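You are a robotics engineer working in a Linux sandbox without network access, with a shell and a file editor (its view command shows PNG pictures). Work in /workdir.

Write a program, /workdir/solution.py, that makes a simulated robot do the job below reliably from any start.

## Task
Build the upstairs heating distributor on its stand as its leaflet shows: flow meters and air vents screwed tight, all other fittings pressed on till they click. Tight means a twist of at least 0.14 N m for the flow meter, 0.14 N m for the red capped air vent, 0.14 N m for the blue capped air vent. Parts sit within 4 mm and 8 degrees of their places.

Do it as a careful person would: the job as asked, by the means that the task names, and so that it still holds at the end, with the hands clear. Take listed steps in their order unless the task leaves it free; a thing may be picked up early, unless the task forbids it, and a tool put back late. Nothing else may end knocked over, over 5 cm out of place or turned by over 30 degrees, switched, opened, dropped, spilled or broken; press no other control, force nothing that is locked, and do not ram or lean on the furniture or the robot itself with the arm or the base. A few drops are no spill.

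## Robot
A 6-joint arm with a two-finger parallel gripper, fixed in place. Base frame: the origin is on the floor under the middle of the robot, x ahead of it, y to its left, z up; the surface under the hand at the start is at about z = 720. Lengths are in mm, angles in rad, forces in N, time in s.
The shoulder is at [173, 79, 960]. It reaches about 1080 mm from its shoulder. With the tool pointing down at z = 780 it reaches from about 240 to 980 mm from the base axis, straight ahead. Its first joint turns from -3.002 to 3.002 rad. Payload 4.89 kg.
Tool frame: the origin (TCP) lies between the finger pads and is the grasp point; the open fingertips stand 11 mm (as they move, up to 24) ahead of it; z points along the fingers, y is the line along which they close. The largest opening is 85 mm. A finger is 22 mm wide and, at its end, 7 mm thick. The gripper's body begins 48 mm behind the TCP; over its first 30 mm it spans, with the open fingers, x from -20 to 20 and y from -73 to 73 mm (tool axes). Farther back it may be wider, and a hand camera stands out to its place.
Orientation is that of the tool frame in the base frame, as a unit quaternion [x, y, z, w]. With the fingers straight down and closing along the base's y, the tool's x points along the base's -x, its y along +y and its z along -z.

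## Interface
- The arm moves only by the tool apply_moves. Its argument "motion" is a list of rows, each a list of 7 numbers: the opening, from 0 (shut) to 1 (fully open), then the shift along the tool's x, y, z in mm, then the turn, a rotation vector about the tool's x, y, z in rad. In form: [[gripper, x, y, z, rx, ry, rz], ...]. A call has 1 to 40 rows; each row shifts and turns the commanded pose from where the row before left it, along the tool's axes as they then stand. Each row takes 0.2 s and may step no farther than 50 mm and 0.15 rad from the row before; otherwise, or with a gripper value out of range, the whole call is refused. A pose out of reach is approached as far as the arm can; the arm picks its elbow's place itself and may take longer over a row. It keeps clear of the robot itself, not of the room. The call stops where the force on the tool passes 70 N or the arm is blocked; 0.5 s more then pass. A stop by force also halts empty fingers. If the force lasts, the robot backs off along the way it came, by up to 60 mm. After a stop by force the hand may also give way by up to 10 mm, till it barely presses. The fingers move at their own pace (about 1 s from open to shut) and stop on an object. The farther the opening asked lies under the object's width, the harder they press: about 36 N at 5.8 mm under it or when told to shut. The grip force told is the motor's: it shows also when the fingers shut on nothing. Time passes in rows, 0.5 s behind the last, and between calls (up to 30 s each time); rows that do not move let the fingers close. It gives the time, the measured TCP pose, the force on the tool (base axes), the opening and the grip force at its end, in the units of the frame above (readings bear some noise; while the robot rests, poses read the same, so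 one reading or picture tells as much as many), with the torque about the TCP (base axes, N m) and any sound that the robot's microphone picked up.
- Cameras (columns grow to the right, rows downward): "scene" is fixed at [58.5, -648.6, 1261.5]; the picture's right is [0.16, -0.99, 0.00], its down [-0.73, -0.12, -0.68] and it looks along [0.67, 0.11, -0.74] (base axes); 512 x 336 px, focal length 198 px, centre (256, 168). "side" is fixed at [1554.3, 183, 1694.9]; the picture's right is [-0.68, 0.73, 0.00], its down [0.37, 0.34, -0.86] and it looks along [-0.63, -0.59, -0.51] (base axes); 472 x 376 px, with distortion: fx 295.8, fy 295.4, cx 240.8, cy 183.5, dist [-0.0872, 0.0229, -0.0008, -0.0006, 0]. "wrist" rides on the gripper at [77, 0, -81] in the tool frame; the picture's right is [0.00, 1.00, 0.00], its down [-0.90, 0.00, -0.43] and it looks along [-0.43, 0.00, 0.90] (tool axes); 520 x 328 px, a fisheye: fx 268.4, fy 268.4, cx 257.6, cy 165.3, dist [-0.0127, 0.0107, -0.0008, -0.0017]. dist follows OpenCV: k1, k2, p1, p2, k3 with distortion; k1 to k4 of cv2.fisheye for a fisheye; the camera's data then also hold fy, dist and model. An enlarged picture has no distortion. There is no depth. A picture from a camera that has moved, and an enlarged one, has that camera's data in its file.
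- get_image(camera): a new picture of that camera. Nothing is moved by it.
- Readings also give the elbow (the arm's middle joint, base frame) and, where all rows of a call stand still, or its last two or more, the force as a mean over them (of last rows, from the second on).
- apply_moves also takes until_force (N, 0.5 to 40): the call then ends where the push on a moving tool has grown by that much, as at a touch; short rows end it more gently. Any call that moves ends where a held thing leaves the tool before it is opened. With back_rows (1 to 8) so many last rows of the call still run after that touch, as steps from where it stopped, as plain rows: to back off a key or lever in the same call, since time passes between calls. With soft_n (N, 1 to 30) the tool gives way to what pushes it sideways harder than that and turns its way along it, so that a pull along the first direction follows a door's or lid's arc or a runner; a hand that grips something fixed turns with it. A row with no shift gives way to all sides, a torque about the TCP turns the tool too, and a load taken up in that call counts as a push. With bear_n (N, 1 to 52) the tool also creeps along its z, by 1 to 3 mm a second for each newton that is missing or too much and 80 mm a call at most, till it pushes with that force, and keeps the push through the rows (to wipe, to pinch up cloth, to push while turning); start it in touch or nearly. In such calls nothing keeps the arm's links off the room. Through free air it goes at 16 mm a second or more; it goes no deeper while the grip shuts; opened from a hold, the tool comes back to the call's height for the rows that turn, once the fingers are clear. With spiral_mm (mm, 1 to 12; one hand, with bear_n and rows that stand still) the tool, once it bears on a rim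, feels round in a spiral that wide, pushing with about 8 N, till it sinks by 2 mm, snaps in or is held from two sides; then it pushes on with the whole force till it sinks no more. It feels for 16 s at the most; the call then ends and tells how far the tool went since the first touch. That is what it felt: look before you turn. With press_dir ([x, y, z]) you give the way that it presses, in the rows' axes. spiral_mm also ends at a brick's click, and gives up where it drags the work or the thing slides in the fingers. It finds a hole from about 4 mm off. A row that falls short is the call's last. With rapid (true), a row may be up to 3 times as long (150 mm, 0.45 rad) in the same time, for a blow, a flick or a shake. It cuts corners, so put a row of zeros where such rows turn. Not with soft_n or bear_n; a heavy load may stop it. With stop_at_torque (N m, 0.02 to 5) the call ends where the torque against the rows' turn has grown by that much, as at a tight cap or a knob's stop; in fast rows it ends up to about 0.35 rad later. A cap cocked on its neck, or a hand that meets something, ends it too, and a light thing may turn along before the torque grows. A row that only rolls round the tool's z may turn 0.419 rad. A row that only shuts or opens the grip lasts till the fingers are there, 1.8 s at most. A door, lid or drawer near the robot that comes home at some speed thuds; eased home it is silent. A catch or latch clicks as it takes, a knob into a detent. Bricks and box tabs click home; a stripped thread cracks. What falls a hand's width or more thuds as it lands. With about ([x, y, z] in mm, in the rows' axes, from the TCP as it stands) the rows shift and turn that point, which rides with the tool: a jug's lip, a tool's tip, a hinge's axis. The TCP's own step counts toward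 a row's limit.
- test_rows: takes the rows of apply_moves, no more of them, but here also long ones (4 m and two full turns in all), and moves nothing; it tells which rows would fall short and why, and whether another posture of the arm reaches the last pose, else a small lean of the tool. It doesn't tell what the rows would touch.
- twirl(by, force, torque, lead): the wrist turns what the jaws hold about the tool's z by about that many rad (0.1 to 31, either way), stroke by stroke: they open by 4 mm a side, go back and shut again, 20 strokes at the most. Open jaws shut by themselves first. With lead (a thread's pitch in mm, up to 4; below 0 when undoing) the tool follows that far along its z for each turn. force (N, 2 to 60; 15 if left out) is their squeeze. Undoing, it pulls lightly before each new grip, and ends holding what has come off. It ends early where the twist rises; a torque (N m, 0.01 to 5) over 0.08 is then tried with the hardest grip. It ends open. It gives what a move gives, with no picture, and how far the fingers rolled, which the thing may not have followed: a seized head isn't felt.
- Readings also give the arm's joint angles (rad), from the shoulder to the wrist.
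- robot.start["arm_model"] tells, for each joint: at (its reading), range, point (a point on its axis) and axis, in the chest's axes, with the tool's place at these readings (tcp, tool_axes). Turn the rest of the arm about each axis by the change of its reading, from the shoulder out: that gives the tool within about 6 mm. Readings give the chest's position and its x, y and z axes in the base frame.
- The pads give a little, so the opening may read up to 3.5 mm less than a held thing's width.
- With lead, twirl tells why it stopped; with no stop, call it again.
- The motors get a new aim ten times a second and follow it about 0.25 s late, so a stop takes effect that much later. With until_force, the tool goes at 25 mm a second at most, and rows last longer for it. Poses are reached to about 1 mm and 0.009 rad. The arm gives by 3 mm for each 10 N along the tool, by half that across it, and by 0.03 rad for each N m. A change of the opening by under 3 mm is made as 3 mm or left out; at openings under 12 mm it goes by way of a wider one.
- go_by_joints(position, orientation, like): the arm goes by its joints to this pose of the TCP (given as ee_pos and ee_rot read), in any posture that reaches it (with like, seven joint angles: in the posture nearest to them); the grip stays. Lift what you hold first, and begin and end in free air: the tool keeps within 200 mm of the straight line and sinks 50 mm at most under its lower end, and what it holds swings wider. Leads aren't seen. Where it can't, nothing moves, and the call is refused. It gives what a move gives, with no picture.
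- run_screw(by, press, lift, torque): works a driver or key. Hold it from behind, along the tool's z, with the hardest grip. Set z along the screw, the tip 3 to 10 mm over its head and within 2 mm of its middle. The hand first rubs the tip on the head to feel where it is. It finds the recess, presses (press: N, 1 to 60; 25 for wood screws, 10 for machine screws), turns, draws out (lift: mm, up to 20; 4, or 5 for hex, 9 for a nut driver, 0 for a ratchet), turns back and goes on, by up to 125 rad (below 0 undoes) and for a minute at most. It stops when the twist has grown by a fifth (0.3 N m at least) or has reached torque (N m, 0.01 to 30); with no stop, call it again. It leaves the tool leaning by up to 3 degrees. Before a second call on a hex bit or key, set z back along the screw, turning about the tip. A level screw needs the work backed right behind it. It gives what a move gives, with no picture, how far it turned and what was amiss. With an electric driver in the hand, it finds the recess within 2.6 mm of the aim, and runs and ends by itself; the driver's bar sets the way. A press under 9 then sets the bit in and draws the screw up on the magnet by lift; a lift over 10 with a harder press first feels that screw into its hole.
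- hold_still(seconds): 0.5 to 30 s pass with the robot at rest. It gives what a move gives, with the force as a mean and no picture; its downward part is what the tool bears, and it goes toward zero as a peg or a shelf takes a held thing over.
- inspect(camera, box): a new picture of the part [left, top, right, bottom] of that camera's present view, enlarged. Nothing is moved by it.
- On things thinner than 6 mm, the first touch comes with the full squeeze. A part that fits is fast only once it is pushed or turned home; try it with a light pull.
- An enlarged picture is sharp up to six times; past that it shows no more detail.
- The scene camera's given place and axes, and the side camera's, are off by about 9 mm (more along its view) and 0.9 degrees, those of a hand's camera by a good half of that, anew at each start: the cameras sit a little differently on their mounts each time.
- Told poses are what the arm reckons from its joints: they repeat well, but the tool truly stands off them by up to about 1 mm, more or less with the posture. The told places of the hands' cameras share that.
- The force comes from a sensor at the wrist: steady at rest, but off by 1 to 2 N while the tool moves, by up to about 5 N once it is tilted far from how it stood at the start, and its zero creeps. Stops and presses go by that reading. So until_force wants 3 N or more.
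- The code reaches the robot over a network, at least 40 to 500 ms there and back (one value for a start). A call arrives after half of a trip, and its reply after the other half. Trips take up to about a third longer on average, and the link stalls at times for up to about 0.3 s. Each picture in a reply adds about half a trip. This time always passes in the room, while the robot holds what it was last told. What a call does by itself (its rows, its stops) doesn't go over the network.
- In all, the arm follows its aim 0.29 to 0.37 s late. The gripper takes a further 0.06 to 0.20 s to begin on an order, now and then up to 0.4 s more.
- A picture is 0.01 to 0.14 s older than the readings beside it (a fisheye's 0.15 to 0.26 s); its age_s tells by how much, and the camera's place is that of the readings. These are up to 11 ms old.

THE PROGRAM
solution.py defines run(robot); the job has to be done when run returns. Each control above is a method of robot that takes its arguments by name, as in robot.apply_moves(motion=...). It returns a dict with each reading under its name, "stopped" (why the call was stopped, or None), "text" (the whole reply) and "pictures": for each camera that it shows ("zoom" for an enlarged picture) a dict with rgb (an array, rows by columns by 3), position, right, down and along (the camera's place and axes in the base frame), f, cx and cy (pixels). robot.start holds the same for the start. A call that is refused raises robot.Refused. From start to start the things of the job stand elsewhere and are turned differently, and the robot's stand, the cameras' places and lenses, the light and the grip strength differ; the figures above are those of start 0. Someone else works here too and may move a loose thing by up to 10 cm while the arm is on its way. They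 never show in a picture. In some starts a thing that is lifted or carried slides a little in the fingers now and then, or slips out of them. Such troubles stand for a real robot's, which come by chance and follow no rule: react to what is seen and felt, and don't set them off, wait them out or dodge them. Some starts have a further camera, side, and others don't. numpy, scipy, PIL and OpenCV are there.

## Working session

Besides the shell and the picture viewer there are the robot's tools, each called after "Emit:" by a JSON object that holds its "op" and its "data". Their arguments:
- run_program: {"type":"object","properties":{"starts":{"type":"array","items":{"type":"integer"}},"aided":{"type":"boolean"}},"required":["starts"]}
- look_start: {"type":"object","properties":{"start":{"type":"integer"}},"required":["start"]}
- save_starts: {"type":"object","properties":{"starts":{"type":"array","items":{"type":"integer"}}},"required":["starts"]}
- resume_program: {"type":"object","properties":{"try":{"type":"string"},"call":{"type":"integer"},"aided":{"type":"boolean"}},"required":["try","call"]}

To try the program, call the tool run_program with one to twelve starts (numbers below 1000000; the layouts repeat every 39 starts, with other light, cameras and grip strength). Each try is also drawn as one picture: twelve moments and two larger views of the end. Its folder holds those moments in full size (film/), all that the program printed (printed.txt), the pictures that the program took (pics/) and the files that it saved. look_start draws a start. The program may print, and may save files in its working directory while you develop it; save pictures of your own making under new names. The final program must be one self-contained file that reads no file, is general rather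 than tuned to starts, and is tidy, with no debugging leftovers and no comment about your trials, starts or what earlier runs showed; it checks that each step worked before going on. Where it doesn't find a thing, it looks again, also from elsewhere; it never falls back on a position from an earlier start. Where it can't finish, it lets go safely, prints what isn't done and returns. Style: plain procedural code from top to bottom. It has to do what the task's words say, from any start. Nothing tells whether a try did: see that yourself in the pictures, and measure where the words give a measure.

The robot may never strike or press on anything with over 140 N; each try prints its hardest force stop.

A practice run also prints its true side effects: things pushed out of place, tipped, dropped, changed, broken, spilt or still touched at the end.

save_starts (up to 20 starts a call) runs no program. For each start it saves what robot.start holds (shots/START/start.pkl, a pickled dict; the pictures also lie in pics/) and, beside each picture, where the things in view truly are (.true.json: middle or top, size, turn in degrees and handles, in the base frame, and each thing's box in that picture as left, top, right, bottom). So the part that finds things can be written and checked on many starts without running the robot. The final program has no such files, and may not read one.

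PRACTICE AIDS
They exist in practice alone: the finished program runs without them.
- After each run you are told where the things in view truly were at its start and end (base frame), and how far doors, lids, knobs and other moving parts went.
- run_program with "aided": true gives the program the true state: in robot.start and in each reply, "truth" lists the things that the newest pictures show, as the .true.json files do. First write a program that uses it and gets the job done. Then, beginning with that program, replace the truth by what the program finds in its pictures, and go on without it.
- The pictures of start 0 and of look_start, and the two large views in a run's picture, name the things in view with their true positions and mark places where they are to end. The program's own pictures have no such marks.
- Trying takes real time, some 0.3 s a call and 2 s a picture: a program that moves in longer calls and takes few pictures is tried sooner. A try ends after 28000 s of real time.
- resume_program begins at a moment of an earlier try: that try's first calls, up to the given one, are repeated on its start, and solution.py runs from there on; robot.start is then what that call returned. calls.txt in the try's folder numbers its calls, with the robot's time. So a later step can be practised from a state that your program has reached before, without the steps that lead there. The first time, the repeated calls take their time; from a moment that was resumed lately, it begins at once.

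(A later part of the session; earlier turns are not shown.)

```bash
cd /workdir && ls && wc -l src/*.py dev/harness.py && cat src/a_model.py src/b_space.py
```

```text
dev
pics
runs
shots
solution.py
src
start0
states
view
  219 src/a_model.py
  190 src/b_space.py
  455 src/c_vision.py
  155 src/d_motion.py
  182 src/e_plan.py
  140 src/f_find.py
  278 src/g_work.py
   76 dev/harness.py
 1695 total
"""Builds the upstairs heating distributor on its stand, in the order of its leaflet.

The wrist camera surveys the table, finds the stand, the bars and the fittings and maps what stands in the way.
A fitting that lies on its side is first stood up on a free spot. It is then taken from above and pressed on
till it clicks, or screwed on till it is tight. Lengths are in mm; poses are 4 x 4 matrices in the base frame.
"""
import time
from itertools import combinations, product
from types import SimpleNamespace

import cv2
import numpy as np
from scipy.optimize import least_squares
from scipy.spatial.transform import Rotation

S = SimpleNamespace()       # the robot, its last readings and all that is known about the table
TOP = 720.                  # height of the table
UP = np.array([0., 0., 1.])
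DEG = np.pi / 180
inv = np.linalg.inv
norm = np.linalg.norm


# ---------------------------------------------------------------------------------------------- poses and shapes

def frame(x=0., y=0., z=0., yaw=0., pitch=0., roll=0.):
    """A pose, or an array of poses if the arguments are arrays."""
    x, y, z, yaw, pitch, roll = np.broadcast_arrays(x, y, z, yaw, pitch, roll)
    turns = Rotation.from_euler('ZYX', np.stack([yaw, pitch, roll], -1).reshape(-1, 3))
    pose = np.zeros(x.shape + (4, 4))
    pose[..., :3, :3] = turns.as_matrix().reshape(x.shape + (3, 3))
    pose[..., :, 3] = np.stack([x, y, z, np.ones(x.shape)], -1)
    return pose


def placed(pose, points):
    """Points given in a pose's own axes, brought into the axes that the pose is given in."""
    return np.asarray(points, float) @ np.swapaxes(pose[..., :3, :3], -1, -2) + pose[..., None, :3, 3]


def unit(vector):
    return vector / norm(vector, axis=-1, keepdims=True)


def ramp(value, low, high):
    return np.clip((value - low) / (high - low), 0, 1)


def turn_between(a, b):
    return Rotation.from_matrix(a[:3, :3].T @ b[:3, :3]).as_rotvec()


# A shape is a list of convex solids, each one given as its corners and its paint.
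GREEN, RED, BLUE, BRASS, WHITE, GREY, BLACK, ANY = range(8)


def block(xs, ys, zs, paint):
    return np.array(list(product(xs, ys, zs)), float), paint


def drum(radius, zs, paint, x=0.):
    rim = np.arange(24) * 15 * DEG
    return np.array([(x + radius * np.cos(a), radius * np.sin(a), z) for z in zs for a in rim]), paint


def stand_shape():
    shape = [block((-180, 180), (-80, 80), (0, 12), BRASS),
             block((-35, 35), (4.75, 19.25), (12, 12.3), RED), block((-35, 35), (-78.25, -63.75), (12, 12.3), BLUE),
             block((-177, -133), (-66, -52), (12, 12.3), WHITE)]
    for side in (-1, 1):
        shape += [block((103 * side, 129 * side), (-75, 75), (12, 15), ANY),
                  block((105 * side, 125 * side), (-67.5, -22.5), (15, 57), ANY),
                  block((105 * side, 125 * side), (22.5, 67.5), (15, 89), ANY)]
    return shape


def bar_shape(paint, stud):
    """A bar. Its first eight solids are the rings and studs of its ports."""
    shape = [drum(13, (32, 34), paint, x) for x in PORTS] + [drum(stud, (34, 46), BRASS, x) for x in PORTS]
    shape += [block((-125, 125), (-16, 16), (0, 32), ANY), block((139, 174), (-16, 16), (0, 32), BRASS),
              block((-242, -139), (-16, 16), (0, 32), BRASS)]
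    shape += [block((126 * side, 139 * side), (-18, 18), (-3, 36), BRASS) for side in (-1, 1)]
    return shape + [drum(6, (32, 46), BRASS, x) for x in (VENT_X, DIAL_X, HANDLE_X)]


def vent_shape(paint):
    return [drum(13, (0, 13.5), BRASS), drum(15, (13.5, 31), BRASS), drum(15, (31, 39), paint),
            drum(14.5, (39, 43), BRASS), drum(7.5, (43, 50), paint)]


def dial_shape(paint):
    return [drum(12, (0, 14), ANY), drum(18.75, (14, 27.5), paint), drum(17, (27.5, 28), WHITE)]


def handle_shape(paint):
    wing = ((11, 3), (27, 8.4), (27, 22.2), (22, 24), (11, 16))
    wings = [(np.array([(x, y * side, z) for x in (-4.5, 4.5) for y, z in wing]), paint) for side in (-1, 1)]
    return wings + [block((-9.5, 9.5), (-11, 11), (0, 16), paint)]


# The stand's x runs from the valve ends to the vents, its y from the return bar to the flow bar. A bar's origin
# is under the middle of its tube. A fitting's origin is the middle of its foot, and its z is up once it is on;
# a dial's x runs along its needle.
PORTS, VENT_X, DIAL_X, HANDLE_X = (-75, -25, 25, 75), 157, -156, -210
STAND = stand_shape()
SHAPES = {
    'flow bar': bar_shape(RED, 6.2),
    'return bar': bar_shape(BLUE, 7.5),
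    'clip': [block((-10, 10), (-27.5, 27.5), (17, 23), BLACK), block((-10, 10), (-27.5, -23), (0, 17), BLACK),
             block((-10, 10), (23, 27.5), (0, 17), BLACK)],
    'red vent': vent_shape(RED),
    'blue vent': vent_shape(BLUE),
    'meter': [drum(12.5, (0, 13.5), BRASS), drum(13, (13.5, 30), RED), drum(7, (30, 58), ANY)],
    'actuator': [drum(19.5, (0, 13.5), GREY), drum(20, (13.5, 47), WHITE), drum(18, (47, 49), WHITE),
                 drum(6.5, (49, 51.5), BLUE)],
    'red handle': handle_shape(RED),
    'blue handle': handle_shape(BLUE),
    'red dial': dial_shape(RED),
    'blue dial': dial_shape(BLUE),
}
CORNERS = {kind: np.vstack([corners for corners, _ in shape]) for kind, shape in SHAPES.items()}
MIDDLE = {kind: (corners.min(0) + corners.max(0)) / 2 for kind, corners in CORNERS.items()}

# The leaflet's steps. Each seat is: what goes there, on which bar (or on the stand), and its pose there.
STEPS = [
    [('flow bar', None, frame(0, 45, 62)), ('return bar', None, frame(0, -45, 29.5))],
    [('clip', bar, frame(x, 0, 16.5)) for bar in ('return bar', 'flow bar') for x in (-114, 114)],
    [('blue vent', 'return bar', frame(VENT_X, 0, 34)), ('red vent', 'flow bar', frame(VENT_X, 0, 34))]
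    + [('meter', 'flow bar', frame(x, 0, 34)) for x in PORTS],
    [('actuator', 'return bar', frame(x, 0, 34)) for x in PORTS],
    [('blue handle', 'return bar', frame(HANDLE_X, 0, 34, np.pi / 2)),
     ('red handle', 'flow bar', frame(HANDLE_X, 0, 34, np.pi / 2)),
     ('blue dial', 'return bar', frame(DIAL_X, 0, 34, 131 * DEG)),
     ('red dial', 'flow bar', frame(DIAL_X, 0, 34, 131 * DEG))],
]
SEATS = [seat for step in STEPS for seat in step]


def family(kind):
    return kind.split()[-1]


def resting(kind, x, y, yaw, pitch, level=TOP):
    """The pose of a part that rests on a level with its middle over x, y, pitched about its own y."""
    pose = frame(yaw=yaw, pitch=pitch)
    pose[..., :3, 3] -= placed(pose, [MIDDLE[kind]])[..., 0, :]
    pose[..., 0, 3] += x
    pose[..., 1, 3] += y
    pose[..., 2, 3] += level - placed(pose, CORNERS[kind])[..., 2].min(-1)
    return pose


def middle(part):
    return placed(part.pose, [MIDDLE[part.kind]])[0]


def distance_out(points):
    """How far each point is from the arm's first axis."""
    return norm((points - SHOULDER)[..., :2], axis=-1)


def level_under(points):
    """The height of the table, or of the stand's board, under each point."""
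    return TOP + 12 * (abs(placed(inv(S.stand), points)[..., :2]) < (180, 80)).all(-1)


def loose_parts():
    return [part for part in S.parts if not part.fitted and part.pose is not None]


def seat_pose(seat):
    """Where a seat is, by the measured pose of its bar once that lies on the stand."""
    _, carrier, pose = seat
    for bar, (_, _, on_stand) in zip(S.parts, STEPS[0]):
        if bar.kind == carrier:
            return (bar.pose if bar.fitted else S.stand @ on_stand) @ pose
    return S.stand @ pose


def is_filled(seat):
    return any(part.fitted and norm((part.pose - seat_pose(seat))[:3, 3]) < 10 for part in S.parts)


def solids_of(shape, pose):
    return [(placed(pose, corners), paint) for corners, paint in shape]


def top_of(solid):
    return solid[0][:, 2].max()


def known_solids(*but):
    """The stand and the parts whose places are known, but for some, in the base frame."""
    solids = solids_of(STAND, S.stand)
    for part in S.parts:
        if part.pose is not None and not any(part is other for other in (S.held, *but)):
            solids += solids_of(SHAPES[part.kind], part.pose)
    return solids


def planned_solids(seats):
    return [solid for seat in seats for solid in solids_of(SHAPES[seat[0]], seat_pose(seat))]


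def finger_reach(width):
    """How far the fingertips stand ahead of the TCP at an opening."""
    return np.sqrt(57.5 ** 2 - (width / 2 - 5.5) ** 2) - 33


def hand_shape(width):
    """What the wrist camera sees of the hand, in the tool's axes."""
    tip, pad = finger_reach(width), width / 2
    shape = [block((-21, 21), (-38, 38), (-62, -48), ANY), drum(39, (-100, -60), ANY)]
    for side in (-1, 1):
        shape += [block((-11.5, 11.5), (side * pad, side * (pad + 9)), (tip - 38, tip), ANY),
                  block((-14, 14), (side * pad, side * (pad + 33)), (tip - 60, tip - 36), ANY),
                  (np.array([(x, side * y, z) for x in (-21, 21) for y, z in
                             ((pad, tip - 38), (pad + 15, tip - 40), (35, -64), (8, -64))]), ANY)]
    return shape


# ------------------------------------------------------------------------------------------- arm and free space

SHOULDER = np.array([60., 0., 960.])
UPPER_ARM, FOREARM, WRIST_ASIDE, WRIST_AHEAD, HAND = 425, 392, 134, 100, 242
DOWN = frame(pitch=np.pi)
LENS = frame(77, 0, -81.5, np.pi / 2, 0, -25.476 * DEG)     # the wrist camera in the tool's axes
CELL = 2.5
HEADINGS = (-1.83, 1.3)                                     # beyond these the arm meets the robot's own mast
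LEVELS = np.r_[0:300:4, 300:420:10]
LEVEL_AT = np.searchsorted(LEVELS, np.arange(420), 'right') - 1


def posture_of(tool):
    """The arm's heading, the reach and rise of the forearm's end, and the wrist's pitch, tilt and roll."""
    x, y, z = np.moveaxis(tool[..., :3, 3] - HAND * tool[..., :3, 2] - SHOULDER, -1, 0)
    reach = np.sqrt(np.maximum(x ** 2 + y ** 2 - WRIST_ASIDE ** 2, 1))
    heading = np.arctan2(y, x) - np.arctan2(WRIST_ASIDE, reach)
    turn = inv(frame(yaw=heading)) @ tool
    pitch, tilt = np.arctan2(-turn[..., 0, 2], -turn[..., 2, 2]), np.arcsin(turn[..., 1, 2].clip(-1, 1))
    roll = np.arctan2(turn[..., 1, 0], turn[..., 1, 1])
    return np.stack([heading, reach - WRIST_AHEAD * np.cos(pitch), z + WRIST_AHEAD * np.sin(pitch), pitch, tilt, roll], -1)


def tool_at(posture):
    heading, reach, rise, pitch, tilt, roll = np.moveaxis(posture, -1, 0)
    return (frame(*SHOULDER, heading) @ frame(reach, WRIST_ASIDE, rise, 0, pitch) @ frame(WRIST_AHEAD, roll=tilt)
            @ DOWN @ frame(z=HAND, yaw=roll))


def span_of(posture):
    return np.hypot(posture[..., 1], posture[..., 2])


def within_reach(posture):
    """Whether the arm can take a posture without meeting its own column, which is wider low down."""
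    clear = posture[..., 1] > np.interp(posture[..., 2], (-120, 0, 150, 250), (400, 250, 250, 150))
    return (clear & (span_of(posture) < 813) & (abs(posture[..., 3:5]) < 68 * DEG).all(-1)
            & (posture[..., 0] == posture[..., 0].clip(*HEADINGS)) & (abs(posture[..., 5]) < 2.95))


def arm_balls(posture):
    """Balls that cover the links from the upper arm to the wrist: their middles and radii."""
    heading, reach, rise = np.moveaxis(posture[..., :3], -1, 0)
    span = span_of(posture).clip(100, UPPER_ARM + FOREARM)
    slope = np.arctan2(rise, reach) + np.arccos((span ** 2 + UPPER_ARM ** 2 - FOREARM ** 2) / (2 * span * UPPER_ARM))
    elbow = UPPER_ARM * np.stack([np.cos(slope), 0 * slope, np.sin(slope)], -1)[..., None, :]
    wrist = np.stack([reach, 0 * reach, rise], -1)[..., None, :]
    aside, share = np.array([0, 1., 0]), np.linspace(0, 1, 13)[:, None]
    middles = [elbow * (.4 + .6 * share) + 138 * aside, elbow * share[11:] + 138 * aside, elbow + 70 * aside,
               elbow + 1.07 * (wrist - elbow) * share + 7 * aside, wrist + 170 * share[3::3] * aside]
    radii = np.repeat([58, 90, 70, 66, 50], [13, 2, 1, 13, 4])
    return placed(frame(*SHOULDER, heading), np.concatenate(middles, -2)), radii


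def hand_balls(width):
    """Balls that cover the hand at an opening, in the tool's axes. The first eight are the fingertips' corners."""
    tip, pad = finger_reach(width), width / 2
    finger = [(10.5, pad + y, tip - .5, 0) for y in (.5, 6.5)]
    finger += [(x, pad + 4, tip - z, 4) for x in (2.5, 7) for z in (4, 12, 20, 28)]
    finger += [(5, pad + 7, tip - 37, 9), (5, pad + 22, tip - 49, 10), (12, pad + 4, tip - 48, 9), (11, 12, -58, 10),
               (11, 30, -58, 10), (4, 48 + width / 12, -58, 16), (4, 46 + width / 12, -78, 16)]
    body = [(27 * np.cos(a), 27 * np.sin(a), -72, 13) for a in np.arange(8) * np.pi / 4]
    body += [(0, 0, -z, 42) for z in (102, 135, 170)] + [(0, 0, -205, 48), (0, 0, -HAND, 52), (0, 0, -280, 48)]
    body += [(85, 0, -88, 26), (55, 0, -97, 20), (-42, 0, -67, 15), (-42, 0, -93, 15)]
    return np.array([(x * i, y * j, z, r) for x, y, z, r in finger for i in (-1, 1) for j in (-1, 1)] + body)


def load_points(kind):
    """Points round a part, in its own axes."""
    low, high = CORNERS[kind].min(0), CORNERS[kind].max(0)
    return np.array(list(product(*[np.linspace(a, b, int((b - a) / 18) + 2) for a, b in zip(low, high)])))


def lay_grid():
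    """Lays the maps' grid over the table, round the stand."""
    S.map_pose = S.stand @ frame(-650, -450)
    x, y = np.meshgrid(np.arange(0, 1400, CELL), np.arange(0, 950, CELL))
    S.grid = placed(S.map_pose, np.dstack([x, y, 0 * x]))
    S.clutter, S.heights = np.zeros(x.shape, np.float32), None


def on_map(points):
    return (points[..., :2] - S.map_pose[:2, 3]) @ S.map_pose[:2, :2] / CELL


def cells_of(points):
    """Row and column of the maps under each point."""
    cells = np.rint(on_map(points)).astype(int)
    return cells[..., 1].clip(0, S.grid.shape[0] - 1), cells[..., 0].clip(0, S.grid.shape[1] - 1)


def fill(image, points, value):
    hull = cv2.convexHull(np.round(np.clip(points, -9000, 9000) * 16).astype(np.int32))
    cv2.fillConvexPoly(image, hull, value, cv2.LINE_8, 4)


def height_map(solids):
    heights = np.zeros_like(S.clutter)
    for corners, _ in sorted(solids, key=top_of):
        fill(heights, on_map(corners), corners[:, 2].max() - TOP)
    return heights


def gap_to(mask):
    """Each cell's distance from a mask."""
    return CELL * cv2.distanceTransform((~mask).astype(np.uint8), cv2.DIST_L2, 5).clip(0, 400)


def map_room(*but, planned=()):
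    """Works out, level by level, how far each point over the table is from all that stands on it, but some parts."""
    heights = np.maximum(S.clutter, height_map([*known_solids(*but), *planned]))
    if np.array_equal(heights, S.heights):
        return
    S.heights, S.room = heights, np.zeros((len(LEVELS),) + heights.shape, np.uint8)
    aside, top = np.full(heights.shape, 999, np.float32), np.zeros_like(heights)
    for index, level in enumerate(LEVELS):
        beside = gap_to(heights > level)
        below = np.sqrt(aside ** 2 + (level - top).clip(0) ** 2)
        aside, top = np.where(beside <= below, beside, aside), np.where(beside <= below, level + np.float32(2), top)
        S.room[index] = np.minimum(2 * np.minimum(beside, below), 255)


def room_at(points):
    height = points[..., 2] - TOP
    room = S.room[(LEVEL_AT[height.clip(0, 419).astype(int)],) + cells_of(points)] / 2
    return np.maximum(room, height - S.heights.max())


def off_table(tools, width):
    """Whether the hand stays off the table at each pose; the fingertips may come closest."""
    hand = hand_balls(width)
    heights = placed(tools, hand[:, :3])[..., 2] - TOP - hand[:, 3]
    return (heights.min(-1) > 2.5) & (heights[..., 40:].min(-1) > 6)


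def clearance(tools, width, load=None):
    """How far the arm, the hand and a load stay from all else at each pose; -99 where the arm can't be."""
    posture, hand = posture_of(tools), hand_balls(width)
    links, radii = arm_balls(posture)
    middles = placed(tools, hand[:, :3])
    own_column = distance_out(middles) - hand[:, 3] - 230
    gaps = [room_at(links) - radii, links[..., 2] - TOP - radii - 10, own_column,
            room_at(middles) - hand[:, 3], (middles[..., 2] - TOP - hand[:, 3])[..., 40:]]
    if load is not None:
        gaps.append(room_at(placed(tools, load)))
    return np.where(within_reach(posture) & off_table(tools, width), np.concatenate(gaps, -1).min(-1), -99)


def shunned(tools):
    """For each pose, how many setbacks there were at about that place with the tool turned about like that."""
    return sum((norm((tools - pose)[:, :2, 3], axis=1) < 30) & (norm((tools - pose)[:, :3, :3], axis=(1, 2)) < .45)
               for pose in S.setbacks)


def in_steps(postures, shift, turn):
    """Tool poses along a chain of postures, in steps no longer than the given shift and turn."""
    poses = []
    for a, b in zip(postures, postures[1:]):
        probe = tool_at(np.linspace(a, b, 13))
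        shifts = norm(np.diff(probe[:, :3, 3], axis=0), axis=1)
        turns = Rotation.from_matrix((inv(probe[:-1]) @ probe[1:])[:, :3, :3]).magnitude()
        count = int(12 * max(shifts.max() / shift, turns.max() / turn)) + 1
        poses.append(tool_at(np.linspace(a, b, count + 1)[1:]))
    return np.concatenate(poses)


def route(start, goal, width, load):
    """The lowest chain of postures from one pose to another that keeps well clear of everything, or None."""
    ends = posture_of(np.array([start, goal]))
    best, chosen = -np.inf, None
    for lift in (None, 0, 30, 60, 100, 150, 210, 280, 360):
        chain = ends
        if lift is not None:
            raised = ends.copy()
            raised[:, 2] = min(ends[:, 2].max() + lift, 520)
            raised[:, 1] = np.minimum(raised[:, 1], np.sqrt(808 ** 2 - raised[:, 2] ** 2))
            chain = np.array([ends[0], *raised, ends[1]])
        poses = np.concatenate([[start], in_steps(chain, 12, .07)])
        gaps = clearance(poses, width, load)
        lowest = placed(poses, hand_balls(width)[:8, :3] if load is None else load)[..., 2].min(-1) - TOP
        gaps = np.minimum(gaps, lowest - 12)
        away = [norm(poses[:, :3, 3] - poses[end, :3, 3], axis=1) for end in (0, -1)]
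        wanted = np.minimum(18, np.minimum(gaps[0] + away[0] / 5, gaps[-1] + away[1] / 5) - 3)
        if (gaps - wanted).min() > best and (gaps > np.minimum(wanted, 3)).all():
            best, chosen = (gaps - wanted).min(), chain
        if best >= 0:
            break
    return chosen
```

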